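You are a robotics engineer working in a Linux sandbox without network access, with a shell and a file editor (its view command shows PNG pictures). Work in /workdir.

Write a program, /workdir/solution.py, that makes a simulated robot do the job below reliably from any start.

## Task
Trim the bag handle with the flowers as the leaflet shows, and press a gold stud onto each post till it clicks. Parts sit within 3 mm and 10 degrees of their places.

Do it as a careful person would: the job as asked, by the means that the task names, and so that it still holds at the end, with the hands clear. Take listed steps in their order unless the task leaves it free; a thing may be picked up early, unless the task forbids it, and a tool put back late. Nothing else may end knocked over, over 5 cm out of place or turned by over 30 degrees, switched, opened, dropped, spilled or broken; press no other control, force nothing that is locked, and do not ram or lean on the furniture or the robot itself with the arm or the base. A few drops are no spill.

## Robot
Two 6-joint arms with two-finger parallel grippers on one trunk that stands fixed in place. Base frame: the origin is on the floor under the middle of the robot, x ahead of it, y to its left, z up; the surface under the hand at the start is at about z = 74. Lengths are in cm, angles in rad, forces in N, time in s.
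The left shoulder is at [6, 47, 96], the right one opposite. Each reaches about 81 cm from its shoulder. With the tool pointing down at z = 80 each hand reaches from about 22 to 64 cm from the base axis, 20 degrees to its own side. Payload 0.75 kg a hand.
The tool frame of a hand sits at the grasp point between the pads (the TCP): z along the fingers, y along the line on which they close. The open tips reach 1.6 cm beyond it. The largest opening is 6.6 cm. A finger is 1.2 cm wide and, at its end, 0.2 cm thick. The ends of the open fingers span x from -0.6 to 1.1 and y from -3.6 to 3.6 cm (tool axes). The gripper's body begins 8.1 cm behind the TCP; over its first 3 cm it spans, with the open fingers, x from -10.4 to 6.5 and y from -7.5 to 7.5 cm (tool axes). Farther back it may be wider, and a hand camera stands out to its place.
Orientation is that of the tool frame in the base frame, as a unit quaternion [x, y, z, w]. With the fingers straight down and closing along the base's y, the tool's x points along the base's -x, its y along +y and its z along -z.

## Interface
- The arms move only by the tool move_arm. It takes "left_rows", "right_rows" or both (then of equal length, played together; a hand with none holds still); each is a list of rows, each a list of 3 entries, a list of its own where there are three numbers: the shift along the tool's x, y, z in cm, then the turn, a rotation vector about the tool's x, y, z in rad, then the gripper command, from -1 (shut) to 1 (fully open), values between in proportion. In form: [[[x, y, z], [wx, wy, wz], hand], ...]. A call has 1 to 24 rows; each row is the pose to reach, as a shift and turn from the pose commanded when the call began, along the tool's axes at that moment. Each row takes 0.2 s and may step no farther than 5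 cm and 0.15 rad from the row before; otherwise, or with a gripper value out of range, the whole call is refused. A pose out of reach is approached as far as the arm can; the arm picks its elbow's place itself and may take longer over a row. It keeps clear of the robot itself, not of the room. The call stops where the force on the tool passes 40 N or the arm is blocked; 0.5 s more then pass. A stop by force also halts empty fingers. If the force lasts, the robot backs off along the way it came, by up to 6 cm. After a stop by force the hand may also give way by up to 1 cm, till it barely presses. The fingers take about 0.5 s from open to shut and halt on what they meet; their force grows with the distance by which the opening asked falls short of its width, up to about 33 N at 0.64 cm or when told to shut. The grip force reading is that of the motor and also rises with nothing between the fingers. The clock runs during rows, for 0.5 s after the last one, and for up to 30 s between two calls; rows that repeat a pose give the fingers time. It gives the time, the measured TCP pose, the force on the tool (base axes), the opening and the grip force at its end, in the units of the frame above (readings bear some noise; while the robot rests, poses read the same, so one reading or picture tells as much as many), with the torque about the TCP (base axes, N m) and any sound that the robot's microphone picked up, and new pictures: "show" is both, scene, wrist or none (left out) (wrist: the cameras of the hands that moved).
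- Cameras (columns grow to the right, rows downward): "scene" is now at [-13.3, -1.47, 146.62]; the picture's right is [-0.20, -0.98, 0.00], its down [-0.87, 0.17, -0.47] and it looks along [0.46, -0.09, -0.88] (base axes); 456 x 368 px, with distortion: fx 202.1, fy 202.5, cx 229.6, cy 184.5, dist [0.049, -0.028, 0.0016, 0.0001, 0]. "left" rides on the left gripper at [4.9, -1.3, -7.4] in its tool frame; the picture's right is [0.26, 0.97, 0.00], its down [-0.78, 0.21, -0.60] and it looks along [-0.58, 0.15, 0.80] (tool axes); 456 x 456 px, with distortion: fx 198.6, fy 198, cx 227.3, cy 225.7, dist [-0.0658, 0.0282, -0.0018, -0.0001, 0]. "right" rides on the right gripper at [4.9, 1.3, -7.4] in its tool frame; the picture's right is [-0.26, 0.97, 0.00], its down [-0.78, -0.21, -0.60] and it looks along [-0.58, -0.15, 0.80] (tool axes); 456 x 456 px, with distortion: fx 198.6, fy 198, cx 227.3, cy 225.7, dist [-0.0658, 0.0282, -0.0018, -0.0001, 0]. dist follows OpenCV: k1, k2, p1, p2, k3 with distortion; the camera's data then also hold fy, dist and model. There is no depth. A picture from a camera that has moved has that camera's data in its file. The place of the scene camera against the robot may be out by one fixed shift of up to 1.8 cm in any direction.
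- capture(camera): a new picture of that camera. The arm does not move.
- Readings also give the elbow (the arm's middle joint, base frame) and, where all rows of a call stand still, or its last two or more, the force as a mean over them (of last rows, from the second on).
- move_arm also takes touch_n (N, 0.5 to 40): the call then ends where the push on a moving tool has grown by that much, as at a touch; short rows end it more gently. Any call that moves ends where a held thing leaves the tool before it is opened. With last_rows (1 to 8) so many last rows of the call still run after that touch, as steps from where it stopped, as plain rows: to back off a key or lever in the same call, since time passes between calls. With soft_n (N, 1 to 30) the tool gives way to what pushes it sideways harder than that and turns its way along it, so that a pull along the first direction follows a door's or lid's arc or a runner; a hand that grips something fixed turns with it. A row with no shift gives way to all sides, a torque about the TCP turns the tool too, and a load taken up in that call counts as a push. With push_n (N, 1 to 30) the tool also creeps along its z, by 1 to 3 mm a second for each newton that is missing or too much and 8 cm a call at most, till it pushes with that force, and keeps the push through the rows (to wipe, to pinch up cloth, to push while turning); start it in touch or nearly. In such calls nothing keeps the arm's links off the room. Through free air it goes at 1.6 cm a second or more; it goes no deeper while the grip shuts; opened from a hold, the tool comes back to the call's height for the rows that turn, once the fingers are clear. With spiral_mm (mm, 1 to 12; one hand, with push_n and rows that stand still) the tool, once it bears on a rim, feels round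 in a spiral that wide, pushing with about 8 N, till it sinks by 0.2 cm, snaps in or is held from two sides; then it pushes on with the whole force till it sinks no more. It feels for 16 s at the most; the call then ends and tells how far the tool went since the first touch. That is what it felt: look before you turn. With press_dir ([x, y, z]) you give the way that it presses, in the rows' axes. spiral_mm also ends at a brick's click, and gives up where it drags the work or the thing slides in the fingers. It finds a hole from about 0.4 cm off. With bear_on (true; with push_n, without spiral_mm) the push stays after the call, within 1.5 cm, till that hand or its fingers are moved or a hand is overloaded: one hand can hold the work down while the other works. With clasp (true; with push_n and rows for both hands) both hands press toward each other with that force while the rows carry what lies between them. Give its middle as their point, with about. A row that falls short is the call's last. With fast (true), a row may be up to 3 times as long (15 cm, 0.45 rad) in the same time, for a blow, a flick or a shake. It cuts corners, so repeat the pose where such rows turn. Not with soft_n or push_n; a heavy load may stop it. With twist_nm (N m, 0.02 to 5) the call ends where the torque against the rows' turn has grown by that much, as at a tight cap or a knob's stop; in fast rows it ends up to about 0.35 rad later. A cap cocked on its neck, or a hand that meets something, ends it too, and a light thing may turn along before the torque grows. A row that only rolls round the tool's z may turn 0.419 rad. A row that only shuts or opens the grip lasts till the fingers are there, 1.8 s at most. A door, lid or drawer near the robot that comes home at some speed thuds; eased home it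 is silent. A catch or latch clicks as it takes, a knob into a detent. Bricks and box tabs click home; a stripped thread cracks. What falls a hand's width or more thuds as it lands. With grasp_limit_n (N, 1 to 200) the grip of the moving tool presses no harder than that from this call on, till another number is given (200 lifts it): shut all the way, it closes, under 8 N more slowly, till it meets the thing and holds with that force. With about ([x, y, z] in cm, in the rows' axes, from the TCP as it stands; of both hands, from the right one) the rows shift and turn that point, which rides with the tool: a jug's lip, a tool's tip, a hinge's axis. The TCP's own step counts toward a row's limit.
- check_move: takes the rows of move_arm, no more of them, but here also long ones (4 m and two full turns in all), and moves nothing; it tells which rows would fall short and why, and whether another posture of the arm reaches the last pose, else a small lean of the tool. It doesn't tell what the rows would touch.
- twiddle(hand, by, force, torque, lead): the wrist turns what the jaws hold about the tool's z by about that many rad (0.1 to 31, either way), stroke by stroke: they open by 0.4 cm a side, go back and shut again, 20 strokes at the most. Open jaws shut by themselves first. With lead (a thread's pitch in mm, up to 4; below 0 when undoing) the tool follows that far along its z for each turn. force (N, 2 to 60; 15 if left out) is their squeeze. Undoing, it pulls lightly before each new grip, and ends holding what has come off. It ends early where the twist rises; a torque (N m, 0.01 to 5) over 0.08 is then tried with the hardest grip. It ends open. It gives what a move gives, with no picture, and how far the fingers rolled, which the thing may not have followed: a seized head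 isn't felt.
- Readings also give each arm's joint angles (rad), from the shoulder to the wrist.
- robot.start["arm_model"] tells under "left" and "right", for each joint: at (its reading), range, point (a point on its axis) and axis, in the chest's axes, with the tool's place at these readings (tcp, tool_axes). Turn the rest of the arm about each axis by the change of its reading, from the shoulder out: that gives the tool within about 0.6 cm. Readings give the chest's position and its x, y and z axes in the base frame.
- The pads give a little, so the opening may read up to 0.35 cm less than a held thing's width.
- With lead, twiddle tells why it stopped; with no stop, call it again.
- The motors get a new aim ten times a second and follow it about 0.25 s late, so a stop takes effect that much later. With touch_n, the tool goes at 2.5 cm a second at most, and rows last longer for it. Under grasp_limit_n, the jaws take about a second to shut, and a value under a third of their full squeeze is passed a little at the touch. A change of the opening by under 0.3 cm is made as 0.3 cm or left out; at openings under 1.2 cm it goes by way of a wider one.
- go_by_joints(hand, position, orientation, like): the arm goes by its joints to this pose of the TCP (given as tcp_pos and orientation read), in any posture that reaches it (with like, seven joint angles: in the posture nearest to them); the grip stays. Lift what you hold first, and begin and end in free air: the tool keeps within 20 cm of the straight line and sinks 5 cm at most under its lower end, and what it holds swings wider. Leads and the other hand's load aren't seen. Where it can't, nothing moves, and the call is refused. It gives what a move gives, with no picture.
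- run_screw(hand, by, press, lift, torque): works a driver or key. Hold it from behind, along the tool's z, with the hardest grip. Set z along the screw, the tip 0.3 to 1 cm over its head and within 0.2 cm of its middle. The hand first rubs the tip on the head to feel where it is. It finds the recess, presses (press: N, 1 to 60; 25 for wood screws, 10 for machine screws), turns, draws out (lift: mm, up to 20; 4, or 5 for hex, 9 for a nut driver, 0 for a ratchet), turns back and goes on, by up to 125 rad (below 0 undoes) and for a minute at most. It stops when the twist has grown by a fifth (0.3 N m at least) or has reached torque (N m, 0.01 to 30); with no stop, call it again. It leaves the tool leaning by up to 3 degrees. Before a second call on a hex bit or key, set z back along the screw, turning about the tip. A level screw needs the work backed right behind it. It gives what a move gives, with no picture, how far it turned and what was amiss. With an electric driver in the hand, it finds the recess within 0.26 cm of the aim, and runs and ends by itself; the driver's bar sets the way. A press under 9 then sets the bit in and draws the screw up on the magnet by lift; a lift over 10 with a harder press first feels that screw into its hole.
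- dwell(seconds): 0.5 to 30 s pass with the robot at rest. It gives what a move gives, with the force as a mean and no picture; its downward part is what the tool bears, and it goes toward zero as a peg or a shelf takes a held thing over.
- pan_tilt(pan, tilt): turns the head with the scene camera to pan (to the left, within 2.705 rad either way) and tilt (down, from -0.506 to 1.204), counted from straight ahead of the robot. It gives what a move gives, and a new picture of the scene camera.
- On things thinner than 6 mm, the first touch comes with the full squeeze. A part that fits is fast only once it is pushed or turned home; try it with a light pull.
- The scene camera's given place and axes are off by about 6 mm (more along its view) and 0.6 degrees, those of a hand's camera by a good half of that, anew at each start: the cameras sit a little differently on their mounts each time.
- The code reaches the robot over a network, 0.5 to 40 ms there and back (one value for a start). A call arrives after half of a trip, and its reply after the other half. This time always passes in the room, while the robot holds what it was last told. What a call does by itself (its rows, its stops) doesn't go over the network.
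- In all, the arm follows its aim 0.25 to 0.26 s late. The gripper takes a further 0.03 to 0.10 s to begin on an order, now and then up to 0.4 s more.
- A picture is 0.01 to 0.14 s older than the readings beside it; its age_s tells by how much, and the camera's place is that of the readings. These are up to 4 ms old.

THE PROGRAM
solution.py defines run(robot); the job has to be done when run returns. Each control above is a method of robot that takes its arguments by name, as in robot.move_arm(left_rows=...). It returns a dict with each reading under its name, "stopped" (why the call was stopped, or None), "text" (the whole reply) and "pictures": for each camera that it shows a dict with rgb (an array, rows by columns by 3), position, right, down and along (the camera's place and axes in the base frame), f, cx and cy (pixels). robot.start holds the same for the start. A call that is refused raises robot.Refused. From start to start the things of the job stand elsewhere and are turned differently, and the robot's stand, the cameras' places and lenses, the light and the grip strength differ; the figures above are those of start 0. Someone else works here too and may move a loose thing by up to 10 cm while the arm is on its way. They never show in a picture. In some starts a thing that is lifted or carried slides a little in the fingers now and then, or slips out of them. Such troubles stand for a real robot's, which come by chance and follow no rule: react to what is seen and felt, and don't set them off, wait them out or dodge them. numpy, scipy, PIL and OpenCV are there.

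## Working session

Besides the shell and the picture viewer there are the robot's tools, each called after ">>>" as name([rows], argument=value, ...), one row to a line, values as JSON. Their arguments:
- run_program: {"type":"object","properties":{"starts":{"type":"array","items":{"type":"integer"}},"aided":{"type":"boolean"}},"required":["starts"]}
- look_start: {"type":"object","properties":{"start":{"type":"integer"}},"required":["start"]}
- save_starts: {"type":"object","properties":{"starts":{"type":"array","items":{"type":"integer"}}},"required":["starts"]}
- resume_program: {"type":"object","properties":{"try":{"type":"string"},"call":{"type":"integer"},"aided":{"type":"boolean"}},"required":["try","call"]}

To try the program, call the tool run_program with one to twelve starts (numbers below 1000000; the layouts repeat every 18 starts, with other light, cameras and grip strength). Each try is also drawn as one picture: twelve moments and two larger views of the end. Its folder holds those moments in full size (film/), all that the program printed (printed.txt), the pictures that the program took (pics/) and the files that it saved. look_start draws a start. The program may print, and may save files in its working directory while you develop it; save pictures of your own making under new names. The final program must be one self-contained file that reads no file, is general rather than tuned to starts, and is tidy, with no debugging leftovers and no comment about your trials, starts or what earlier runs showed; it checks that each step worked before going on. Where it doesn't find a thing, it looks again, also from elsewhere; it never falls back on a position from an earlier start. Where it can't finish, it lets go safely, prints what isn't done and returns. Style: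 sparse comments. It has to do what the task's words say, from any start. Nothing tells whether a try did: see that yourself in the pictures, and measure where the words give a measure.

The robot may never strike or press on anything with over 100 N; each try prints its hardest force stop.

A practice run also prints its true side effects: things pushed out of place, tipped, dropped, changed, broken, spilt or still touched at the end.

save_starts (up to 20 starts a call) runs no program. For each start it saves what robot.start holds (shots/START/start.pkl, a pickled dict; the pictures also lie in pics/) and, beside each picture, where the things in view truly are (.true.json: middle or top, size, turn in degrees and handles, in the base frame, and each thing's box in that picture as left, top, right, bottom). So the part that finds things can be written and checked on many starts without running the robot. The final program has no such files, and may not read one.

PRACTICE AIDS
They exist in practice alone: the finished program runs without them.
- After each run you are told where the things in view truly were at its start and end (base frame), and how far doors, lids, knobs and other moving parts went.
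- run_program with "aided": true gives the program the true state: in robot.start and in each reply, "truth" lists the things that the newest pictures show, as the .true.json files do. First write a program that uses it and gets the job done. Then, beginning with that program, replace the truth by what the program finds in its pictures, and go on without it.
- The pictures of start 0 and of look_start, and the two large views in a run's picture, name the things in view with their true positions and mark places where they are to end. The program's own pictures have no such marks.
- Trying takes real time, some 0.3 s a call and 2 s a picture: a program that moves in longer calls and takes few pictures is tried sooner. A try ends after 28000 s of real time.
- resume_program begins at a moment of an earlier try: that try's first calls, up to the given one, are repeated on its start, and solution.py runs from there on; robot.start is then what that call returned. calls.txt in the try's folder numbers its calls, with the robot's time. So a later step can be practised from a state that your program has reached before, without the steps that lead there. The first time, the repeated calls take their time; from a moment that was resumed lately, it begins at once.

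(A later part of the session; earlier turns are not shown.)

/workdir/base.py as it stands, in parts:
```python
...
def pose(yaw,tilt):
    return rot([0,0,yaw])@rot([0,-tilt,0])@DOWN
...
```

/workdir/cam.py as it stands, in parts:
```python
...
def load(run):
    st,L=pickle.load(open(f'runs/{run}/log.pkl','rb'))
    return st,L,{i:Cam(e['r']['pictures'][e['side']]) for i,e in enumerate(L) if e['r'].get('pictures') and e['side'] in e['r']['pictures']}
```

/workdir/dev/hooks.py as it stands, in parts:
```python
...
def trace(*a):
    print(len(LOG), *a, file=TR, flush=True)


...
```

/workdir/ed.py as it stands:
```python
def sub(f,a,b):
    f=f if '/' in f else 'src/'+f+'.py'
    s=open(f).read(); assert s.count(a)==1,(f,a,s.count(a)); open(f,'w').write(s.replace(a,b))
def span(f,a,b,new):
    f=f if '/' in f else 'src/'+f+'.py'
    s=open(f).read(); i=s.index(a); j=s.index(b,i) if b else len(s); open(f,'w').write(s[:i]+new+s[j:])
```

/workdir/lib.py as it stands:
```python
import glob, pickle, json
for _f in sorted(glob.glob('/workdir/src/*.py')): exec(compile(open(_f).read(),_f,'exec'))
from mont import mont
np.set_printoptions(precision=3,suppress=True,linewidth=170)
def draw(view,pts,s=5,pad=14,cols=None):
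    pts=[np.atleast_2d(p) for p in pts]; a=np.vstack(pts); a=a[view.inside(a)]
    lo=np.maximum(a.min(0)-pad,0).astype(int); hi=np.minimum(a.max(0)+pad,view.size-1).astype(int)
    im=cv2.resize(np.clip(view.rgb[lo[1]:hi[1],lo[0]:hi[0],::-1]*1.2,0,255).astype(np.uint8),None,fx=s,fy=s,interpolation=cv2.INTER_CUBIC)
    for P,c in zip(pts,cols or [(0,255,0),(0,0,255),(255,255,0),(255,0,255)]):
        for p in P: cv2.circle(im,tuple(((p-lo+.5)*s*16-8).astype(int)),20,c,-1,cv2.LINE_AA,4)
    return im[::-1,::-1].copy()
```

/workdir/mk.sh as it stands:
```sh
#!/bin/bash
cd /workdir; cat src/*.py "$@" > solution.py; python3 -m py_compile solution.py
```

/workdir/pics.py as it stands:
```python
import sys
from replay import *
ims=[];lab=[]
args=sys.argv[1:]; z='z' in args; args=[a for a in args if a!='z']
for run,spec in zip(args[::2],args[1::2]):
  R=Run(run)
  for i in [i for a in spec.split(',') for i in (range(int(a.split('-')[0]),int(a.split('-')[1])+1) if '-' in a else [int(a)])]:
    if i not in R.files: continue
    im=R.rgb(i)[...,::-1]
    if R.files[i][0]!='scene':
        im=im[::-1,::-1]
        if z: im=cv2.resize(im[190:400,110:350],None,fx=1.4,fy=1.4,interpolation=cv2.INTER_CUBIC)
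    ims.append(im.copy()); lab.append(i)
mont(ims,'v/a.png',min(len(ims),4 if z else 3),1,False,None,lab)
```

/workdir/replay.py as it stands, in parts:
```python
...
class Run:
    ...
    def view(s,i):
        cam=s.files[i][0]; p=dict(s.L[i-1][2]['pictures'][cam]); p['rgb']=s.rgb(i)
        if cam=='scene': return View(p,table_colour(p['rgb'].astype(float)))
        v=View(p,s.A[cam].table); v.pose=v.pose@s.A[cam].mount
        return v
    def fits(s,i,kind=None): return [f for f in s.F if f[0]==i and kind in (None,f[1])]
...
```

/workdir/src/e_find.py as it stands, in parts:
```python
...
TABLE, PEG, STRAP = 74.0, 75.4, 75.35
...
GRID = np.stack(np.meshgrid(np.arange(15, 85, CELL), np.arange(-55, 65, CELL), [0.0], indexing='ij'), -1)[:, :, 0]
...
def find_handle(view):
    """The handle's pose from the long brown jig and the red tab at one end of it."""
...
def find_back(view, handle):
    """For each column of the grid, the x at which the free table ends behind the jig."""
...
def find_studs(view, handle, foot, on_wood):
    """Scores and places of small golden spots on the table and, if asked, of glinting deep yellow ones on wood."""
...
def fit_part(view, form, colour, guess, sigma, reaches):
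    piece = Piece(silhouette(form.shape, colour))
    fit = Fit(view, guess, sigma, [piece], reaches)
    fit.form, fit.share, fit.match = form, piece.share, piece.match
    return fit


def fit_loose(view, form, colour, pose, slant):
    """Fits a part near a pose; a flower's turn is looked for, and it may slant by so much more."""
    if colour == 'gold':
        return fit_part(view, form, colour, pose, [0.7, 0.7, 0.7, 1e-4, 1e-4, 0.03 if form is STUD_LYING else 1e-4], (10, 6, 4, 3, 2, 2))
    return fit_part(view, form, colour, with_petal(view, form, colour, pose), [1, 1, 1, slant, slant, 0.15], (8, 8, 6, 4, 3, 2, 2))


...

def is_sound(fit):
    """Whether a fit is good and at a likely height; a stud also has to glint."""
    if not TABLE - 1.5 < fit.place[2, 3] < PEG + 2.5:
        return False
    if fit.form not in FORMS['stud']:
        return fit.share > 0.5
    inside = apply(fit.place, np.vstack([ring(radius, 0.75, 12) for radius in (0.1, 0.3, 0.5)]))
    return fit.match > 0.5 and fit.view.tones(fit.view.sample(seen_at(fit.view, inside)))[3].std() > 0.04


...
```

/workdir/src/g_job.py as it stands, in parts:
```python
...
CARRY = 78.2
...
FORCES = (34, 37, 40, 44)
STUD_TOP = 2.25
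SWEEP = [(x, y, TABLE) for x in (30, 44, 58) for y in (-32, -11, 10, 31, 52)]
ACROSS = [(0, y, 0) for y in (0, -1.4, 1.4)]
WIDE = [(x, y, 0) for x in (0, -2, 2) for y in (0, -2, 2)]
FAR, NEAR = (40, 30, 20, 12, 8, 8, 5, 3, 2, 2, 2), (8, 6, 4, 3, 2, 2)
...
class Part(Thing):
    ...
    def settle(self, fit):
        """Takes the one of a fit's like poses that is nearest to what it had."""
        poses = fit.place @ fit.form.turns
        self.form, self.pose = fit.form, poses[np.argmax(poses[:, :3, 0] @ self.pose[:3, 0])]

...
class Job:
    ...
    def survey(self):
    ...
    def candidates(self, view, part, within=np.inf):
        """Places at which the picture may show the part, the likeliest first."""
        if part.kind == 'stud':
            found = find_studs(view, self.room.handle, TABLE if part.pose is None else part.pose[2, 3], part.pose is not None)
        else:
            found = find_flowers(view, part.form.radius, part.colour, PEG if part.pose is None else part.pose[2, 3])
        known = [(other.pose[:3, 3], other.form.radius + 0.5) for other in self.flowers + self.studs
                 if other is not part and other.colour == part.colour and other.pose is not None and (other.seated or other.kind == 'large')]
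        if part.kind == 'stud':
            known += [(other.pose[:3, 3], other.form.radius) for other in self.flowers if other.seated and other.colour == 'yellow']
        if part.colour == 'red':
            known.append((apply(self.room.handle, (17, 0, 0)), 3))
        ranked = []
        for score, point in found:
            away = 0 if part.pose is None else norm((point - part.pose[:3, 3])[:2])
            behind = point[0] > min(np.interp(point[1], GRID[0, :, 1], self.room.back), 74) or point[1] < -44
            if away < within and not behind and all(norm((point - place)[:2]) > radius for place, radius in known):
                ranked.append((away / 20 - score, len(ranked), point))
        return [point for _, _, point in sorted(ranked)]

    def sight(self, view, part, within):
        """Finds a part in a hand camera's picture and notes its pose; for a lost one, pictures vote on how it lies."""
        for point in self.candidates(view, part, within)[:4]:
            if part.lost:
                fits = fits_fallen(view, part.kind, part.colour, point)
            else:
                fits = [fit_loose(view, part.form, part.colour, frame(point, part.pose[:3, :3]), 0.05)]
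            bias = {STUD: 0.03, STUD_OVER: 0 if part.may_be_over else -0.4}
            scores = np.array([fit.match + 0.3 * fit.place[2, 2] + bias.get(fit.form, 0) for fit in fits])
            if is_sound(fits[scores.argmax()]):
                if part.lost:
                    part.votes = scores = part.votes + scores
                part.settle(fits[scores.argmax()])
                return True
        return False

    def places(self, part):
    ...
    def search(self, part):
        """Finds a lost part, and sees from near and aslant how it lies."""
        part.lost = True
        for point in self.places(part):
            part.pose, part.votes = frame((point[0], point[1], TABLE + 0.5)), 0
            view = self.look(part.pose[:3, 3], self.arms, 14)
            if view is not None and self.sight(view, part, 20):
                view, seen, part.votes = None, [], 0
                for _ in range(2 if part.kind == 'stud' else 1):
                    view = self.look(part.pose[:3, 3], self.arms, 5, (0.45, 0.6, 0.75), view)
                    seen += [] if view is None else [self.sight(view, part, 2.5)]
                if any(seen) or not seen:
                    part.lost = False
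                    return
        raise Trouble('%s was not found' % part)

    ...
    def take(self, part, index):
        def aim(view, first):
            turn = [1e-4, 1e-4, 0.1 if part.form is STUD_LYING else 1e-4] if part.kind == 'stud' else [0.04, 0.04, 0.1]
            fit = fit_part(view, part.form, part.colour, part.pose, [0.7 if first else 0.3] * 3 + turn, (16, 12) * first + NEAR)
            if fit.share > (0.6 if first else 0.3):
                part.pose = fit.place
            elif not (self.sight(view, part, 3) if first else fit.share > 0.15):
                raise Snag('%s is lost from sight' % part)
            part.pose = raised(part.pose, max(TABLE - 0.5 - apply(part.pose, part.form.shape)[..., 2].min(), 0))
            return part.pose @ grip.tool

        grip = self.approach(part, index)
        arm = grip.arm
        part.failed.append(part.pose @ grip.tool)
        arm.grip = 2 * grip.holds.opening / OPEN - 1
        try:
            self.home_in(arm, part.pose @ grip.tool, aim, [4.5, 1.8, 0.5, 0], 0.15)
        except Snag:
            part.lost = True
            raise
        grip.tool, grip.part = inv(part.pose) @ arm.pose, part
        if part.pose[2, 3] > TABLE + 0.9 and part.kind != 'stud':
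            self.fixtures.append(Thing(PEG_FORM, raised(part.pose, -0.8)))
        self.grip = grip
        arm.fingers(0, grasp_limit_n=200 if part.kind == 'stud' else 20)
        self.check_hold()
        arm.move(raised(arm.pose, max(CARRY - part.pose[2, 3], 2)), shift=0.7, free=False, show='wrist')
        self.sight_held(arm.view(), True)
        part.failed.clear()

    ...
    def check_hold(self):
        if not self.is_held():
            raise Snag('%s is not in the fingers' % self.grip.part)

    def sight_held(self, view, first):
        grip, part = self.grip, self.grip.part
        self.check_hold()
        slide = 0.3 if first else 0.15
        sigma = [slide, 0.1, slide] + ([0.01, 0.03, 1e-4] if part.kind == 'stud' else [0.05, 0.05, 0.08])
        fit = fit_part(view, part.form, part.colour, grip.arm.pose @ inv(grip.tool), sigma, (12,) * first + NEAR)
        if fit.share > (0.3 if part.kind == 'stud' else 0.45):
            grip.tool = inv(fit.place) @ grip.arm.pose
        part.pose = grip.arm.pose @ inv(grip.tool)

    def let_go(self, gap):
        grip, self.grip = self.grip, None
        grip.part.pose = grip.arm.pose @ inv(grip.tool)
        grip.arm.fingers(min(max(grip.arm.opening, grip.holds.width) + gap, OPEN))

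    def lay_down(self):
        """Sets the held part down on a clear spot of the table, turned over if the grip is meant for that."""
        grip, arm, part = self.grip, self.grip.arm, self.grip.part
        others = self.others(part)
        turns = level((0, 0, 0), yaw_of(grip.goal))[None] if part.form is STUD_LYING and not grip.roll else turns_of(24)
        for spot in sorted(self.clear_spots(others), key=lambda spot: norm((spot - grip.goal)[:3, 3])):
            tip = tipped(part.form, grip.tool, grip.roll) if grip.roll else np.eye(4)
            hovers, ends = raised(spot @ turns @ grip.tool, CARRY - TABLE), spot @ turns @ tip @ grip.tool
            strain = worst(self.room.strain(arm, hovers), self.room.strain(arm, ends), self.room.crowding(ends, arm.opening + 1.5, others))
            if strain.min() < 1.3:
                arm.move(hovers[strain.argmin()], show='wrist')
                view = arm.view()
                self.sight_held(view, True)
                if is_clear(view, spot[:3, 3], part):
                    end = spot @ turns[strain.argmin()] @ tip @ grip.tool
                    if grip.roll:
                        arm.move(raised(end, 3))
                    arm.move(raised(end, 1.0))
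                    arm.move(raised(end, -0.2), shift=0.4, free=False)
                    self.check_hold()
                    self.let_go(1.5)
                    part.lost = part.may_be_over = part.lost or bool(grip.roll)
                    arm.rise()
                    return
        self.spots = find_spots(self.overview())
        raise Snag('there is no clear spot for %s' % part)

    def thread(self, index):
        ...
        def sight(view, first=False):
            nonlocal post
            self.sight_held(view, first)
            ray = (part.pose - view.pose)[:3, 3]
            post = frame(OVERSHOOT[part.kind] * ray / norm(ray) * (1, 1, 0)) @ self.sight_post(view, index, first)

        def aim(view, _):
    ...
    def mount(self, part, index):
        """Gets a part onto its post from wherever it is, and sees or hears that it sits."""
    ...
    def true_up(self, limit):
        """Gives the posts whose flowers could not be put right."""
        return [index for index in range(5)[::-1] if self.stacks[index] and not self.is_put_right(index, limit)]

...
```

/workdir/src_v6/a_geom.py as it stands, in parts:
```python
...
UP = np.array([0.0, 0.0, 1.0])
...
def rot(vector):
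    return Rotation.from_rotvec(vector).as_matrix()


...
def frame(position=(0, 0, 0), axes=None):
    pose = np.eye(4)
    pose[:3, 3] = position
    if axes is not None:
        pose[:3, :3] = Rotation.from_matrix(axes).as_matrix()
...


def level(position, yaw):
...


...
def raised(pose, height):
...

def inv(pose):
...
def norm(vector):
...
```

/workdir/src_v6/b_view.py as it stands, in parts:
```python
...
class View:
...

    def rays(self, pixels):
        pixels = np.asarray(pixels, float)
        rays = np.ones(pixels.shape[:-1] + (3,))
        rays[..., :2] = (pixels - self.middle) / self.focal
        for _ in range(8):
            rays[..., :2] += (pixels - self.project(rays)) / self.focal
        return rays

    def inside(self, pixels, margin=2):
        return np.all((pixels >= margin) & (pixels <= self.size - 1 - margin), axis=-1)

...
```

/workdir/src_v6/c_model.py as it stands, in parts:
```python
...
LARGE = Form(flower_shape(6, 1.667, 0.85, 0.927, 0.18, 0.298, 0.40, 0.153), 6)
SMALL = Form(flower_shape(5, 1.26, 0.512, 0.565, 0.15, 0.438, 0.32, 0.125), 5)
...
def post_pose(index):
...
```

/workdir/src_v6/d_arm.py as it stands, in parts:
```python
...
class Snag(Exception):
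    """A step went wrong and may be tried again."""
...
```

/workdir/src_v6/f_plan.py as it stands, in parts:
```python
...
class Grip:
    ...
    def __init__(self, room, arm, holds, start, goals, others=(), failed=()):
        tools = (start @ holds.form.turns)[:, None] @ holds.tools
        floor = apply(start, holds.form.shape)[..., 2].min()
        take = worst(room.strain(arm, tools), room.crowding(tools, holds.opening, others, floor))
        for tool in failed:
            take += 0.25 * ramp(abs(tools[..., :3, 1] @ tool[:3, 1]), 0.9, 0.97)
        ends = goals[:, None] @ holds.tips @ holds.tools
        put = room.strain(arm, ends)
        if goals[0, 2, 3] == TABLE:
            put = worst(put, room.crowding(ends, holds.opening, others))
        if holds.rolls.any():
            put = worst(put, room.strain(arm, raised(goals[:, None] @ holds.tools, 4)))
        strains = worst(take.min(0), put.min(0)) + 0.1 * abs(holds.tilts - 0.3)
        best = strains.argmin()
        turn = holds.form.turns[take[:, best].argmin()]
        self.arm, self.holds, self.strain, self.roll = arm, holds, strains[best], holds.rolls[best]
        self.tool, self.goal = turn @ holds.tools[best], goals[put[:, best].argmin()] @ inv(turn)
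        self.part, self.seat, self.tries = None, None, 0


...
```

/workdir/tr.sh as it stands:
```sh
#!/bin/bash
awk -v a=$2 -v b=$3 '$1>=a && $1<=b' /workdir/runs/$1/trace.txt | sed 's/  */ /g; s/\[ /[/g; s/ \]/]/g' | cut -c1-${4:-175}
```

View /workdir/v/a.png

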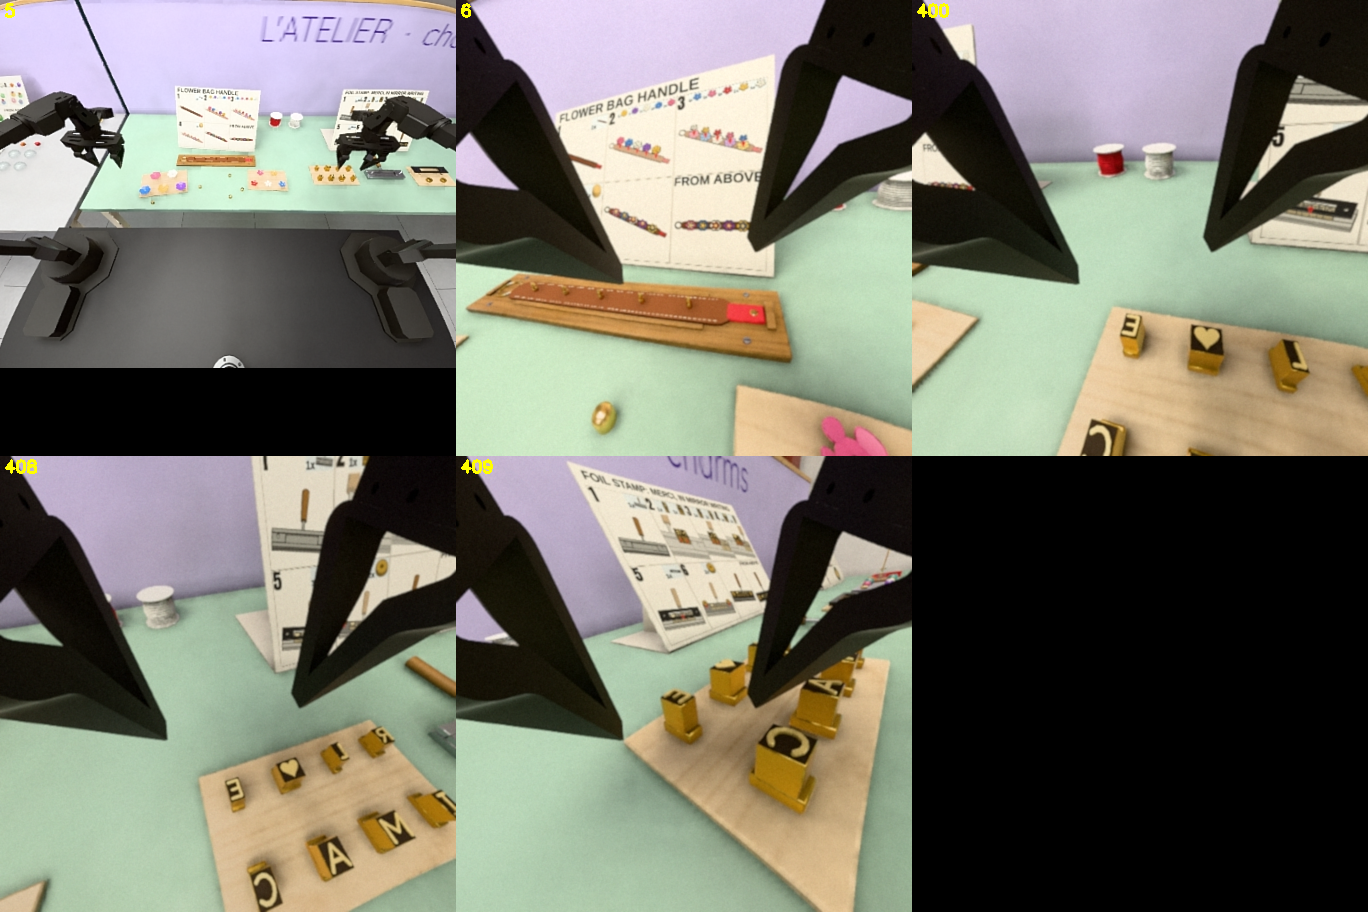

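```bash
cd /workdir && cat > t_far.py <<'E'
from replay import *
import collections
own=('large flower','small flower','press stud')
seen=set()
for d in sorted(glob.glob('runs/02[5-8]_*')):
    s=int(d.split('start')[1])
    st,L,F=pickle.load(open(d+'/log.pkl','rb'))
    T={}
    for _,_,r in L[:12]:
        for t in r.get('truth') or []: T[t['name'],round(t['centre'][0]/2),round(t['centre'][1]/2)]=t
    for t in st['truth']: T[t['name'],round(t['centre'][0]/2),round(t['centre'][1]/2)]=t
    R=Run(d[5:]); i=[i for i,f in R.files.items() if f[0]=='scene'][0]; v=R.view(i); h=find_handle(v)
    c=find_studs(v,h,TABLE,False); back=find_back(v,h)
    c=[(s_,p) for s_,p in c if p[0]<=min(np.interp(p[1],GRID[0,:,1],back),74)]
    studs=np.array([t['centre'][:2] for t in T.values() if t['name']=='press stud'])
    print(s,s%18,'h %d,%d'%tuple(h[:2,3]),'studs y %d..%d'%(studs[:,1].min(),studs[:,1].max()),'|',' '.join(('%.2f'%s_)[1:]+('' if norm(studs-p[:2]).min()<2.5 else '(%d,%d)'%tuple(p[:2])) for s_,p in c[:8]))
E
python3 t_far.py
```

```text
1 1 h 48,0 studs y -14..2 | .71(23,-11) .69(36,-8) .57(31,-5) .54(26,0) .48(22,5)
10 10 h 58,-2 studs y -16..17 | .52 .41 .39 .39 .36
3 3 h 58,12 studs y -24..51 | .76 .70 .62 .54 .49 .22(55,-37) .18(55,-48)
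7 7 h 48,2 studs y -36..29 | .70 .57 .51 .38 .35
8 8 h 47,2 studs y -12..39 | .68 .50 .36 .35 .20(20,15)
9 9 h 61,6 studs y -9..33 | .65 .58 .55 .47 .44
18 0 h 53,2 studs y -34..32 | .58 .47 .42 .32 .30 .27(50,-48) .18(50,-52)
22 4 h 59,-8 studs y -27..15 | .51 .46 .37 .31 .30
29 11 h 57,10 studs y -21..46 | .51 .40 .36 .33(52,44) .26 .15(54,-40)
30 12 h 53,1 studs y -26..7 | .46 .45 .44 .41 .29
31 13 h 45,11 studs y -4..51 | .48(28,49) .31(33,7) .29(34,11) .26(23,-5) .24(32,16)
32 14 h 58,2 studs y -4..34 | .68 .63 .53 .41 .32 .16(56,-49)
33 15 h 54,2 studs y -13..-2 | .41 .37 .32 .30(54,36) .30
34 16 h 47,4 studs y -10..32 | .56(25,6) .53(21,10) .48(24,-7) .47(52,33) .44(41,-1)
35 17 h 47,7 studs y -13..47 | .73 .51 .44 .42 .29
29 11 h 57,10 studs y -21..46 | .46 .42 .37(52,44) .31 .21
30 12 h 53,1 studs y -26..7 | .56 .54 .45 .45 .38
32 14 h 58,2 studs y -4..34 | .65 .53 .47 .39 .34 .18(56,-49)
33 15 h 54,2 studs y -13..-2 | .41 .37 .32 .30 .30(54,36)
34 16 h 47,4 studs y -10..32 | .55 .52(52,33) .52(25,5) .46(24,-7) .44(41,-1)
8 8 h 47,2 studs y -12..39 | .64 .54 .45 .33
37 1 h 48,-3 studs y -14..2 | .33 .32 .26 .25 .23
38 2 h 58,7 studs y -6..34 | .39 .25 .21 .20 .15(54,-43)
39 3 h 58,11 studs y -24..51 | .71 .60 .53 .50 .48 .17(55,-49)
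41 5 h 47,-2 studs y -18..35 | .68 .63 .61 .58 .55
42 6 h 47,3 studs y -32..6 | .52 .45 .37(42,4) .35 .34
43 7 h 47,3 studs y -36..29 | .65 .47 .37 .35 .29
45 9 h 58,5 studs y -9..33 | .59 .48 .43 .33 .23
46 10 h 58,-2 studs y -16..17 | .38 .30 .24 .23 .20
49 13 h 46,11 studs y -4..51 | .84(29,51) .66 .65(34,7) .61(35,12) .56(32,17)
50 14 h 57,1 studs y -4..34 | .48 .43 .35 .31 .28
53 17 h 49,9 studs y -13..47 | .53 .36 .34 .16
58 4 h 56,-7 studs y -27..15 | .55 .45 .40 .38 .36 .23(52,-55)
```

```bash
cd /workdir && python3 - <<'E'
from ed import *
span('b_view','    def rays(self','    def inside(','')
sub('g_job',"STUD_TOP = 2.25\n","STUD_TOP = 2.25\nWORKPLACE_RIGHT = 45\n")
sub('g_job',"""            behind = point[0] > min(np.interp(point[1], GRID[0, :, 1], self.room.back), 74) or point[1] < -44
            if away < within and not behind and all(""","""            behind = point[0] > min(np.interp(point[1], GRID[0, :, 1], self.room.back), 74)
            beside = point[1] < self.room.handle[1, 3] - WORKPLACE_RIGHT
            if away < within and not behind and not beside and all(""")
sub('g_job',"""        for point in self.candidates(view, part, within)[:4]:
""","""        for point in self.candidates(view, part, within)[:4] + ([] if part.lost else [part.pose[:3, 3]]):
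""")
span('g_job','    def sight_held(self','    def let_go(','''    def sight_held(self, view, first):
        """Notes how the part sits in the fingers; a flower that has swung between them is marked to be laid down."""
        grip, part = self.grip, self.grip.part
        self.check_hold()
        slide = 0.3 if first else 0.15
        sigma = [slide, 0.1, slide] + ([0.01, 0.03, 1e-4] if part.kind == 'stud' else [0.05, 0.05, 0.08])
        fit = fit_part(view, part.form, part.colour, grip.arm.pose @ inv(grip.tool), sigma, (12,) * first + NEAR)
        tool, swung = inv(fit.place) @ grip.arm.pose, False
        if part.kind != 'stud':
            swung = norm(tool[2, :3] - grip.taken[2, :3]) > 0.14 if fit.share > 0.45 else is_swung(fit, part.colour, grip.tool)
        if swung:
            grip.seat, part.lost = None, True
        elif fit.share > (0.3 if part.kind == 'stud' else 0.45):
            grip.tool = tool
        part.pose = grip.arm.pose @ inv(grip.tool)

''')
sub('g_job',"        grip.tool, grip.part = inv(part.pose) @ arm.pose, part\n","        grip.tool = grip.taken = inv(part.pose) @ arm.pose\n        grip.part = part\n")
sub('f_plan',"        self.part, self.seat, self.tries = None, None, 0\n","        self.part, self.taken, self.seat, self.tries = None, None, None, 0\n")
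sub('g_job',"""            hovers, ends = raised(spot @ turns @ grip.tool, CARRY - TABLE), spot @ turns @ tip @ grip.tool
""","""            hovers, ends = raised(spot @ turns @ grip.taken, CARRY - TABLE), spot @ turns @ tip @ grip.taken
""")
sub('g_job',"""            self.sight_held(view, first)
            ray =""","""            self.sight_held(view, first)
            if grip.seat is None:
                raise Snag('%s has swung in the fingers' % part)
            ray =""")
sub('e_find',"def is_sound(fit):",'''def is_swung(fit, colour, tool):
    """Whether a held flower is hardly seen where it was, or far better when swung about the closing line."""
    if not 0.12 < fit.share < 0.33:
        return fit.share <= 0.12
    start, pivot = fit.view.pose @ fit.guess, frame(0.5 * UP)
    swings = [start @ pivot @ frame(axes=rot(angle * tool[:3, 1])) @ inv(pivot) for angle in (-0.45, -0.25, 0.25, 0.45)]
    return max(fit_part(fit.view, fit.form, colour, pose, [0.15] * 3 + [0.08] * 3, (8, 6, 4, 3, 2, 2)).share for pose in swings) > 1.5 * fit.share


def is_sound(fit):''')
E
cat > t_swing3.py <<'E'
import sys,re,glob
from replay import *
cnt=0
for d in sorted(glob.glob('runs/02[5-8]_*')):
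    run=d.split('/')[1]; R=None; mode=''; out=[]
    for l in open(d+'/trace.txt'):
        w=l.split(); n=int(w[0])
        if len(w)>1 and w[1] in('THREAD','LAY_DOWN','TAKE','SEARCH','IS_PUT_RIGHT','STRAIGHTEN','PRESS','MOUNT'): mode=w[1]
        m=re.search(r'part (LARGE|SMALL)\w* (\w+) sh (\S+) .*T\((.*)\)',l)
        if m and mode in('THREAD','LAY_DOWN','TAKE') and float(m[3])<=0.34:
            R=R or Run(run)
            if n not in R.files or R.files[n][0]=='scene': continue
            side=R.files[n][0]; r=R.L[n-1][2]
            fs=[f for f in R.fits(n,'part') if f[3][1]==m[2] and f[3][3][1]==0.1]
            if not fs: continue
            f=fs[0]
            tool=frame(r[side+'_tcp_pos'],Rotation.from_quat(r[side+'_orientation']).as_matrix())
            v=R.view(n); form=globals()[f[3][0]]
            fit=fit_part(v,form,*f[3][1:]); cnt+=1
            out.append('%d:%s/%s%s'%(n,m[3][1:],m[4].split()[-1],'*'*bool(is_swung(fit,m[2],inv(f[3][2])@tool))))
    if out: print(run,*out,flush=True)
E
python3 t_swing3.py
python3 - <<'E'
from replay import *
R=Run('028_start41')
for n in (77,89,101):
    f=R.fits(n,'part')[0]; v=R.view(n)
    prev={77:[49.87,-2.47,76.62],89:[49.88,-2.51,76.59],101:[49.84,-2.44,76.61]}[n]
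    fit=fit_loose(v,LARGE,'white',frame(prev,f[3][2][:3,:3]),0.05); print(n,fit.share,fit.place[:3,3],is_sound(fit))
E
```

```text
025_start10 93:.28/t1
025_start7 105:.32/t0
025_start8 54:.32/t0 68:.31/t0 69:.33/t0
025_start9 255:.34/t1 270:.32/t1 271:.30/t0
026_start18 49:.34/t0
026_start22 134:.33/t1 135:.25/t0 136:.34/t1 138:.30/t1 156:.24/t1 208:.30/t3 209:.30/t3
026_start30 39:.32/t1 185:.32/t28
026_start32 51:.34/t1
026_start33 35:.34/t0
026_start34 72:.33/t1
027_start30 35:.32/t1
027_start33 61:.32/t2
027_start8 78:.33/t1
028_start37 49:.29/t0 50:.30/t0 74:.24/t13* 75:.19/t13* 76:.21/t13* 77:.21/t13* 78:.24/t13* 79:.24/t13* 80:.29/t13* 81:.20/t13* 82:.19/t13* 83:.22/t13* 84:.21/t14* 85:.19/t15* 86:.19/t14* 87:.19/t15* 88:.16/t15* 89:.15/t15*
028_start39 37:.34/t0 53:.33/t1 54:.33/t1
028_start41 56:.16/t13* 57:.12/t23* 58:.09/t28* 59:.09/t28* 60:.06/t28* 61:.06/t28* 62:.07/t28* 63:.04/t40*
028_start58 112:.32/t1 113:.29/t0 114:.20/t1 179:.22/t1 180:.33/t1
77 0.13953488372093023 [50.009 -2.453 76.481] False
89 0.8295454545454546 [50.17  -2.872 77.221] True
101 0.8505747126436781 [50.216 -2.901 77.251] True
```

```bash
cd /workdir && cat > dev/resume.py <<'E'


_init = Job.__init__


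def _resumed(self, robot):
    start = dict(robot.start)
    rows = [[[0, 0, -k], [0, 0, 0], 1] for k in (2, 4, 5, 5, 5)]
    start.update(robot.move_arm(left_rows=rows, right_rows=rows, show='wrist'))
    robot.start = start
    _init(self, robot)


Job.__init__ = _resumed
E
./mk.sh dev/hooks.py dev/resume.py
```

```text
(no output)
```

>>> resume_program(try="028_start41", call=65, aided=true)

```text
start 41: the program ran to its end; ended at 158 s after 9 calls; force stops 0; side effects: none; picture: runs/029_start41/film.png
truly, at the start (base frame, cm): large flower middle [37.0, 22.9, 75.8], turned -48.0 degrees; large flower middle [29.7, 28.1, 75.8], turned -99.0 degrees; large flower middle [35.9, 15.0, 75.8], turned -31.0 degrees; large flower middle [27.4, 12.3, 75.8], turned -65.0 degrees; large flower middle [28.5, 20.2, 75.8], turned -82.0 degrees; small flower middle [31.5, -21.6, 75.8], turned -73.0 degrees; small flower middle [38.2, -24.8, 75.8], turned -22.0 degrees; small flower middle [31.5, -15.0, 75.8], turned -90.0 degrees; small flower middle [38.1, -18.3, 75.8], turned -39.0 degrees; small flower middle [31.5, -28.2, 75.8], turned -56.0 degrees; press stud middle [25.5, -18.7, 74.7], turned -41.0 degrees; press stud middle [33.4, 35.5, 74.7], turned -82.0 degrees; press stud middle [29.9, -5.2, 74.7], turned 2.0 degrees; press stud middle [41.5, -4.2, 74.7], turned -94.0 degrees; press stud middle [44.4, -13.2, 74.7], turned 62.0 degrees; large peg board middle [32.5, 19.6, 75.0], turned -99.0 degrees
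truly, at the end (base frame, cm): large flower middle [49.5, 8.2, 75.8], turned -30.0 degrees; large flower middle [49.6, 2.7, 75.8], turned -31.0 degrees; large flower middle [49.5, -2.4, 76.8], turned -24.0 degrees; large flower middle [27.3, 12.2, 75.8], turned -65.0 degrees; large flower middle [28.6, 20.1, 75.8], turned -82.0 degrees; small flower middle [31.5, -21.6, 75.8], turned -73.0 degrees; small flower middle [38.2, -24.8, 75.8], turned -22.0 degrees; small flower middle [31.5, -15.0, 75.8], turned -90.0 degrees; small flower middle [38.1, -18.3, 75.8], turned -39.0 degrees; small flower middle [31.5, -28.2, 75.8], turned -56.0 degrees; press stud middle [25.5, -18.7, 74.7], turned -41.0 degrees; press stud middle [33.4, 35.5, 74.7], turned -82.0 degrees; press stud middle [29.9, -5.2, 74.7], turned 2.0 degrees; press stud middle [41.5, -4.2, 74.7], turned -94.0 degrees; press stud middle [44.4, -13.2, 74.7], turned 62.0 degrees; letter c stamp middle [37.4, -53.7, 76.0], turned -90.0 degrees
Stopped: the handle was not found. Not done: the large pink flower, the large blue flower, the large white flower, the large purple flower, the large yellow flower, the small white flower, the small yellow flower, the small red flower, the small pink flower, the small blue flower, 5 studs.
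no verdict 'NoneType' object has no attribute 'handle'
seated 0 calls 9 cpu 1
```

```bash
cd /workdir && cat >> dev/resume.py <<'E'


def find_handle(view):
    return level((49.5, -2.9, STRAP), -np.pi / 2)


def _work(self):
    self.survey()
    for index, part in enumerate(self.flowers[:3]):
        part.pose = self.room.handle @ post_pose(index)
    for index, part in enumerate(self.flowers[:4]):
        self.mount(part, index)
    self.true_up(4.5)


Job.work = _work
E
./mk.sh dev/hooks.py dev/resume.py
```

```text
(no output)
```

>>> resume_program(try="028_start41", call=65, aided=true)

```text
start 41: the program ran to its end; ended at 299 s after 48 calls; force stops 0; side effects: none; picture: runs/030_start41/film.png
truly, at the start (base frame, cm): large flower middle [37.0, 22.9, 75.8], turned -48.0 degrees; large flower middle [29.7, 28.1, 75.8], turned -99.0 degrees; large flower middle [35.9, 15.0, 75.8], turned -31.0 degrees; large flower middle [27.4, 12.3, 75.8], turned -65.0 degrees; large flower middle [28.5, 20.2, 75.8], turned -82.0 degrees; small flower middle [31.5, -21.6, 75.8], turned -73.0 degrees; small flower middle [38.2, -24.8, 75.8], turned -22.0 degrees; small flower middle [31.5, -15.0, 75.8], turned -90.0 degrees; small flower middle [38.1, -18.3, 75.8], turned -39.0 degrees; small flower middle [31.5, -28.2, 75.8], turned -56.0 degrees; press stud middle [25.5, -18.7, 74.7], turned -41.0 degrees; press stud middle [33.4, 35.5, 74.7], turned -82.0 degrees; press stud middle [29.9, -5.2, 74.7], turned 2.0 degrees; press stud middle [41.5, -4.2, 74.7], turned -94.0 degrees; press stud middle [44.4, -13.2, 74.7], turned 62.0 degrees; large peg board middle [32.5, 19.6, 75.0], turned -99.0 degrees
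truly, at the end (base frame, cm): large flower middle [49.5, 8.2, 75.8], turned -30.0 degrees; large flower middle [49.6, 2.7, 75.8], turned -31.0 degrees; large flower middle [49.5, -2.4, 76.8], turned -24.0 degrees; large flower middle [27.3, 12.2, 75.8], turned -65.0 degrees; large flower middle [28.6, 20.1, 75.8], turned -82.0 degrees; small flower middle [31.5, -21.6, 75.8], turned -73.0 degrees; small flower middle [38.2, -24.8, 75.8], turned -22.0 degrees; small flower middle [31.5, -15.0, 75.8], turned -90.0 degrees; small flower middle [38.1, -18.3, 75.8], turned -39.0 degrees; small flower middle [31.5, -28.2, 75.8], turned -56.0 degrees; press stud middle [25.5, -18.7, 74.7], turned -41.0 degrees; press stud middle [33.4, 35.5, 74.7], turned -82.0 degrees; press stud middle [29.9, -5.2, 74.7], turned 2.0 degrees; press stud middle [41.5, -4.2, 74.7], turned -94.0 degrees; press stud middle [44.4, -13.2, 74.7], turned 62.0 degrees; letter c stamp middle [37.4, -53.7, 76.0], turned -90.0 degrees
14 not on post 2 large
Stopped: the large white flower was not found. Not done: the large white flower, the large purple flower, the large yellow flower, the small white flower, the small yellow flower, the small red flower, the small pink flower, the small blue flower, 5 studs.
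END 0 -1 6! ? ? | ? ? ? ? ? | ? ? ? ? ?
seated 2 calls 48 cpu 26
```

```bash
cd /workdir && ./tr.sh 030_start41 10 50 190 | grep -v hndl | head -50; python3 pics.py 030_start41 14-24
```

```text
10 MOUNT the large pink flower 0
12 part LARGE pink sh 0.92 [49.67 7.96 75.1] d [-0.09 0.15 -0.08 -0.89 -0.57 -2.71] T(49.5 8.2 75.4 y-30 t0)
12 is_on_post True -0.3
12 MOUNT the large blue flower 1
13 part LARGE blue sh 0.70 [49.84 2.57 75.5] d [-0.14 0.11 -0.06 -0.83 -0.41 -0.2] T(49.6 2.7 75.4 y-31 t0)
13 is_on_post True -0.5
13 MOUNT the large white flower 2
14 part LARGE white sh 0.14 [49.59 -2.95 75.79] d [-0.08 -0.03 0.28 0.55 -0.02 6.9] T(49.5 -2.4 74.4 y-24 t40)
14 is_on_post False 0.0
15 part LARGE white sh 0.21 [49.33 -2.9 75.15] d [-0.14 -0.06 -0.11 0.69 -1.19 5.61] T(49.5 -2.4 74.4 y-24 t40)
15 is_on_post False 0.0
15 TAKE the large white flower 2
15 SEARCH the large white flower
16 fallen [50.6 -1.2 74.5] LARGE 0.78 t37 y-30 z76.2 | LARGE_OVER 0.46 t37 y-30 z76.3 | T(49.5 -2.4 74.4 y-24 t40)
20 fallen [50.6 -1.2 74.5] LARGE 0.88 t38 y-30 z76.2 | LARGE_OVER 0.48 t36 y-30 z76.2 | T(49.5 -2.4 74.4 y-24 t40)
24 fallen [31.6 -21.2 74.5] LARGE 0.24 t50 y-14 z74.5 | LARGE_OVER 0.27 t26 y1 z74.2 | T(49.5 -2.4 74.4 y-24 t40)
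24 fallen [18.8 -10.4 74.5] LARGE 0.14 t23 y0 z74.8 | LARGE_OVER 0.17 t25 y-24 z74.5 | T(27.3 12.2 75.4 y-65 t0)
24 fallen [18.8 -7.4 74.5] LARGE 0.20 t16 y29 z74.5 | LARGE_OVER 0.22 t21 y-23 z74.6 | T(27.3 12.2 75.4 y-65 t0)
24 fallen [18.6 -4.2 74.5] LARGE 0.14 t22 y27 z74.5 | LARGE_OVER 0.15 t21 y27 z74.5 | T(27.3 12.2 75.4 y-65 t0)
25 fallen [51.2 -1. 74.5] LARGE 0.44 t34 y23 z75.0 | LARGE_OVER 0.39 t36 y-18 z74.6 | T(49.5 -2.4 74.4 y-24 t40)
28 fallen [50. -0.4 74.5] LARGE 0.75 t38 y-31 z76.5 | LARGE_OVER 0.44 t38 y-28 z75.7 | T(49.5 -2.4 74.4 y-24 t40)
30 fallen [51.8 -3. 74.5] LARGE 0.77 t38 y-30 z76.1 | LARGE_OVER 0.28 t18 y16 z75.4 | T(49.5 -2.4 74.4 y-24 t40)
34 fallen [18.6 -5.2 74.5] LARGE 0.17 t24 y29 z74.6 | LARGE_OVER 0.16 t34 y-15 z74.3 | T(27.3 12.2 75.4 y-65 t0)
34 fallen [31.4 -21.8 74.5] LARGE 0.24 t28 y19 z74.4 | LARGE_OVER 0.21 t27 y-3 z74.2 | T(49.5 -2.4 74.4 y-24 t40)
34 fallen [18.6 -1.8 74.5] LARGE 0.18 t29 y34 z74.4 | LARGE_OVER 0.18 t37 y-21 z74.5 | T(27.3 12.2 75.4 y-65 t0)
34 fallen [18.6 1.2 74.5] LARGE 0.20 t28 y-29 z74.5 | LARGE_OVER 0.19 t27 y-27 z74.7 | T(27.3 12.2 75.4 y-65 t0)
35 fallen [18.8 10. 74.5] LARGE 0.13 t25 y-28 z74.5 | LARGE_OVER 0.11 t22 y2 z74.6 | T(27.3 12.2 75.4 y-65 t0)
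35 fallen [18.8 13.6 74.5] LARGE 0.12 t24 y1 z74.5 | LARGE_OVER 0.12 t24 y-26 z74.7 | T(27.3 12.2 75.4 y-65 t0)
35 fallen [18.8 16.8 74.5] LARGE 0.15 t26 y-24 z74.8 | LARGE_OVER 0.15 t27 y-24 z74.7 | T(27.3 12.2 75.4 y-65 t0)
35 fallen [18.8 20.2 74.5] LARGE 0.15 t15 y5 z74.7 | LARGE_OVER 0.15 t26 y3 z74.5 | T(28.6 20.1 75.4 y-82 t0)
36 fallen [32. -20.2 74.5] LARGE 0.20 t30 y-26 z74.6 | LARGE_OVER 0.13 t19 y25 z74.7 | T(49.5 -2.4 74.4 y-24 t40)
42 fallen [19.2 -19. 74.5] LARGE 0.17 t20 y0 z75.0 | LARGE_OVER 0.18 t1 y-1 z75.2 | T(27.3 12.2 75.4 y-65 t0)
42 fallen [19.6 -16. 74.5] LARGE 0.12 t23 y1 z74.6 | LARGE_OVER 0.13 t24 y2 z74.6 | T(27.3 12.2 75.4 y-65 t0)
44 fallen [19.4 17. 74.5] LARGE 0.21 t29 y6 z74.3 | LARGE_OVER 0.16 t26 y13 z74.7 | T(27.3 12.2 75.4 y-65 t0)
44 fallen [20. 14. 74.5] LARGE 0.11 t25 y2 z74.5 | LARGE_OVER 0.12 t25 y0 z74.4 | T(27.3 12.2 75.4 y-65 t0)
45 fallen [46.6 58. 74.5] LARGE 0.11 t23 y9 z74.6 | LARGE_OVER 0.13 t26 y-16 z75.0 | T(28.6 20.1 75.4 y-82 t0)
45 fallen [34.6 55.6 74.5] LARGE 0.11 t27 y-24 z74.1 | LARGE_OVER 0.12 t25 y-27 z74.3 | T(28.6 20.1 75.4 y-82 t0)
45 fallen [49.6 58.2 74.5] LARGE 0.14 t23 y12 z74.7 | LARGE_OVER 0.14 t21 y-17 z75.1 | T(28.6 20.1 75.4 y-82 t0)
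45 fallen [33.8 58.6 74.5] LARGE 0.05 t26 y6 z74.4 | LARGE_OVER 0.05 t25 y9 z74.3 | T(28.6 20.1 75.4 y-82 t0)
46 fallen [48. 58.4 74.5] LARGE 0.05 t0 y6 z74.4 | LARGE_OVER 0.05 t26 y7 z74.4 | T(28.6 20.1 75.4 y-82 t0)
46 fallen [48.6 55.4 74.5] LARGE 0.10 t26 y-25 z74.3 | LARGE_OVER 0.09 t29 y-16 z74.3 | T(28.6 20.1 75.4 y-82 t0)
46 fallen [47.4 61.6 74.5] LARGE 0.00 t0 y-8 z74.5 | LARGE_OVER 0.00 t0 y-7 z74.5 | T(28.6 20.1 75.4 y-82 t0)
47 fallen [20.4 57.8 74.5] LARGE 0.06 t25 y5 z74.4 | LARGE_OVER 0.06 t26 y11 z74.4 | T(28.6 20.1 75.4 y-82 t0)
47 fallen [21.2 54.8 74.5] LARGE 0.12 t36 y-16 z74.4 | LARGE_OVER 0.10 t24 y-24 z74.5 | T(28.6 20.1 75.4 y-82 t0)
47 fallen [39.2 58.2 74.5] LARGE 0.14 t28 y28 z74.4 | LARGE_OVER 0.15 t24 y26 z74.8 | T(28.6 20.1 75.4 y-82 t0)
47 fallen [33.8 64.8 74.5] LARGE 0.05 t25 y2 z74.6 | LARGE_OVER 0.04 t25 y14 z74.4 | T(28.6 20.1 75.4 y-82 t0)Traceback (most recent call last):
  File "/workdir/pics.py", line 6, in <module>
    R=Run(run)
  File "/workdir/replay.py", line 9, in __init__
    s.A={k:Arm(Fake(s.st),k) for k in ('left','right')}
           ~~~^^^^^^^^^^^^^^
  File "/workdir/src/d_arm.py", line 46, in __init__
    self.table = table_colour(robot.start['pictures'][side]['rgb'].astype(float))
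                              ~~~~~~~~~~~~~~~~~~~~~~~^^^^^^
KeyError: 'left'
```

View /workdir/v/a.png

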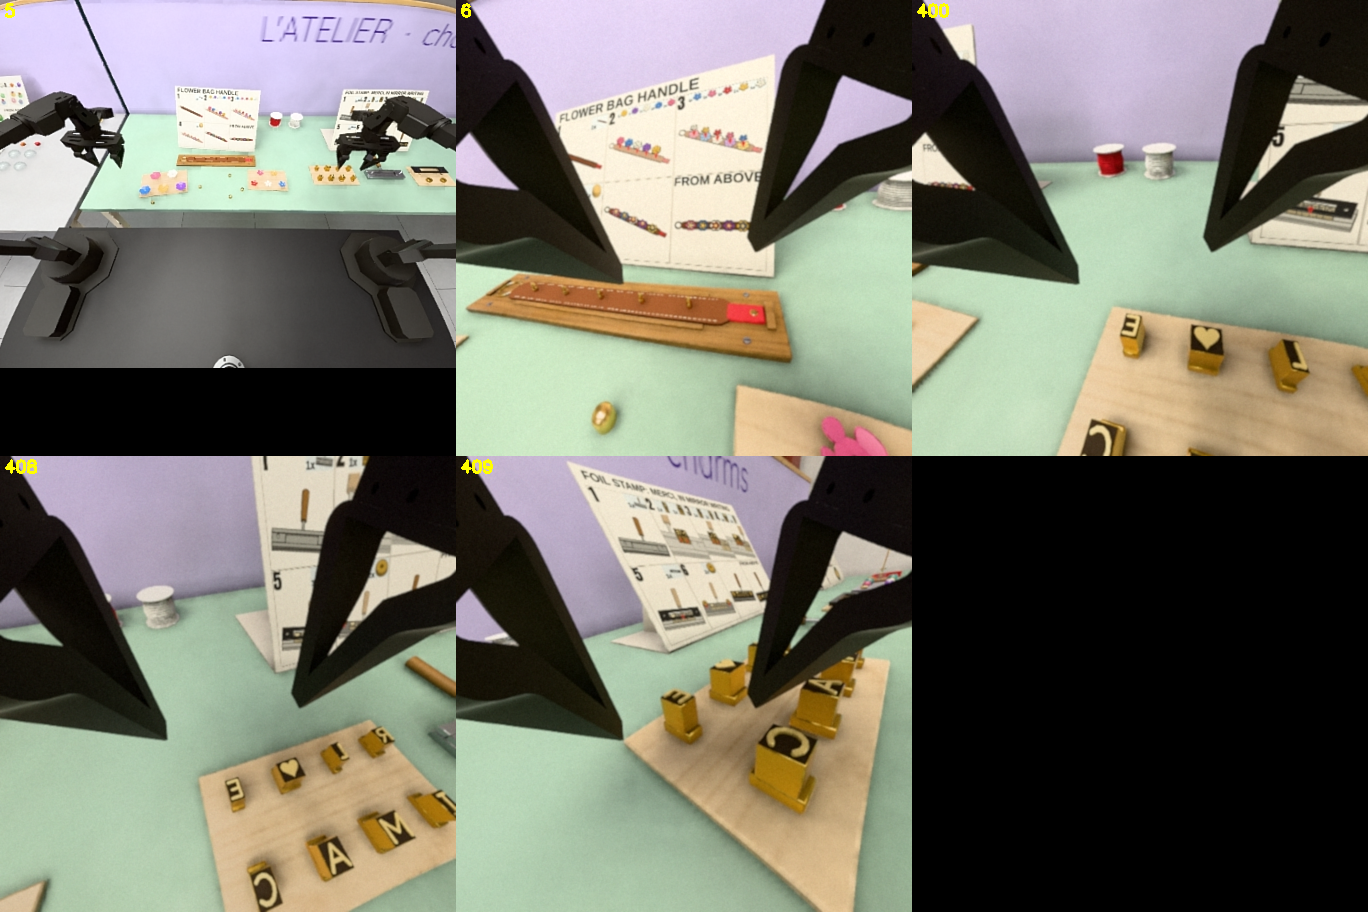

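```bash
cd /workdir && python3 - <<'E'
from ed import *
sub('g_job','''        """Finds a part in a hand camera's picture and notes its pose; for a lost one, pictures vote on how it lies."""''',
'''        """Finds a part in a hand camera's picture, notes its pose and gives the match; for a lost one, pictures vote on how it lies."""''')
sub('g_job','''                part.settle(fits[scores.argmax()])
                return True
        return False
''','''                part.settle(fits[scores.argmax()])
                return fits[scores.argmax()].match
        return 0
''')
sub('g_job','''            if view is not None and self.sight(view, part, 20):
                view, seen''','''            match = 0 if view is None else self.sight(view, part, 20)
            if match:
                view, seen''')
sub('g_job',"                if any(seen) or not seen:\n","                if any(seen) or not seen or part.kind != 'stud' and match > 0.65:\n")
E
./mk.sh dev/hooks.py dev/resume.py
```

```text
(no output)
```

>>> resume_program(try="028_start41", call=65, aided=true)

```text
start 41: the program ran to its end; ended at 489 s after 133 calls; force stops 0; side effects: none; picture: runs/031_start41/film.png
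truly, at the start (base frame, cm): large flower middle [37.0, 22.9, 75.8], turned -48.0 degrees; large flower middle [29.7, 28.1, 75.8], turned -99.0 degrees; large flower middle [35.9, 15.0, 75.8], turned -31.0 degrees; large flower middle [27.4, 12.3, 75.8], turned -65.0 degrees; large flower middle [28.5, 20.2, 75.8], turned -82.0 degrees; small flower middle [31.5, -21.6, 75.8], turned -73.0 degrees; small flower middle [38.2, -24.8, 75.8], turned -22.0 degrees; small flower middle [31.5, -15.0, 75.8], turned -90.0 degrees; small flower middle [38.1, -18.3, 75.8], turned -39.0 degrees; small flower middle [31.5, -28.2, 75.8], turned -56.0 degrees; press stud middle [25.5, -18.7, 74.7], turned -41.0 degrees; press stud middle [33.4, 35.5, 74.7], turned -82.0 degrees; press stud middle [29.9, -5.2, 74.7], turned 2.0 degrees; press stud middle [41.5, -4.2, 74.7], turned -94.0 degrees; press stud middle [44.4, -13.2, 74.7], turned 62.0 degrees; large peg board middle [32.5, 19.6, 75.0], turned -99.0 degrees
truly, at the end (base frame, cm): large flower middle [49.4, 8.2, 75.8], turned -30.0 degrees; large flower middle [49.4, 2.7, 75.8], turned -30.0 degrees; large flower middle [49.4, -3.0, 75.8], turned -32.0 degrees; large flower middle [49.4, -8.5, 75.8], turned -150.0 degrees; large flower middle [28.5, 20.0, 75.8], turned -82.0 degrees; small flower middle [31.5, -21.6, 75.8], turned -73.0 degrees; small flower middle [38.2, -24.8, 75.8], turned -22.0 degrees; small flower middle [31.5, -15.0, 75.8], turned -90.0 degrees; small flower middle [38.1, -18.3, 75.8], turned -39.0 degrees; small flower middle [31.5, -28.2, 75.8], turned -56.0 degrees; press stud middle [25.5, -18.7, 74.7], turned -41.0 degrees; press stud middle [29.9, -5.2, 74.7], turned 2.0 degrees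; press stud middle [41.5, -4.2, 74.7], turned -94.0 degrees; press stud middle [44.4, -13.2, 74.7], turned 62.0 degrees; letter c stamp middle [37.4, -53.7, 76.0], turned -90.0 degrees; small peg board middle [34.8, -21.5, 75.0], turned -90.0 degrees
14 not on post 2 large
17 found LARGE T(49.5 -2.4 74.4 y-24 t40)
22 snag something is in the way 
29 found LARGE T(49.5 -2.5 74.5 y-26 t40)
35 snag something is in the way 
37 not on post 2 large
42 found LARGE T(49.5 -2.6 74.5 y-27 t40)
48 snag something is in the way 
50 not on post 2 large
55 found LARGE T(49.6 -2.4 74.5 y-27 t40)
61 snag something is in the way 
63 not on post 2 large
68 found LARGE T(49.5 -2.6 74.5 y-27 t40)
73 snag something is in the way 
75 not on post 2 large
80 found LARGE T(49.5 -2.7 74.5 y-27 t40)
86 snag something is in the way 
91 snag the large purple flower has moved 
99 found LARGE T(27.3 12.2 75.4 y-65 t0)
119 straighten large 1 14
END 0 0 -2 0 ? | ? ? ? ? ? | ? ? ? ? ?
seated 4 calls 133 cpu 55
```

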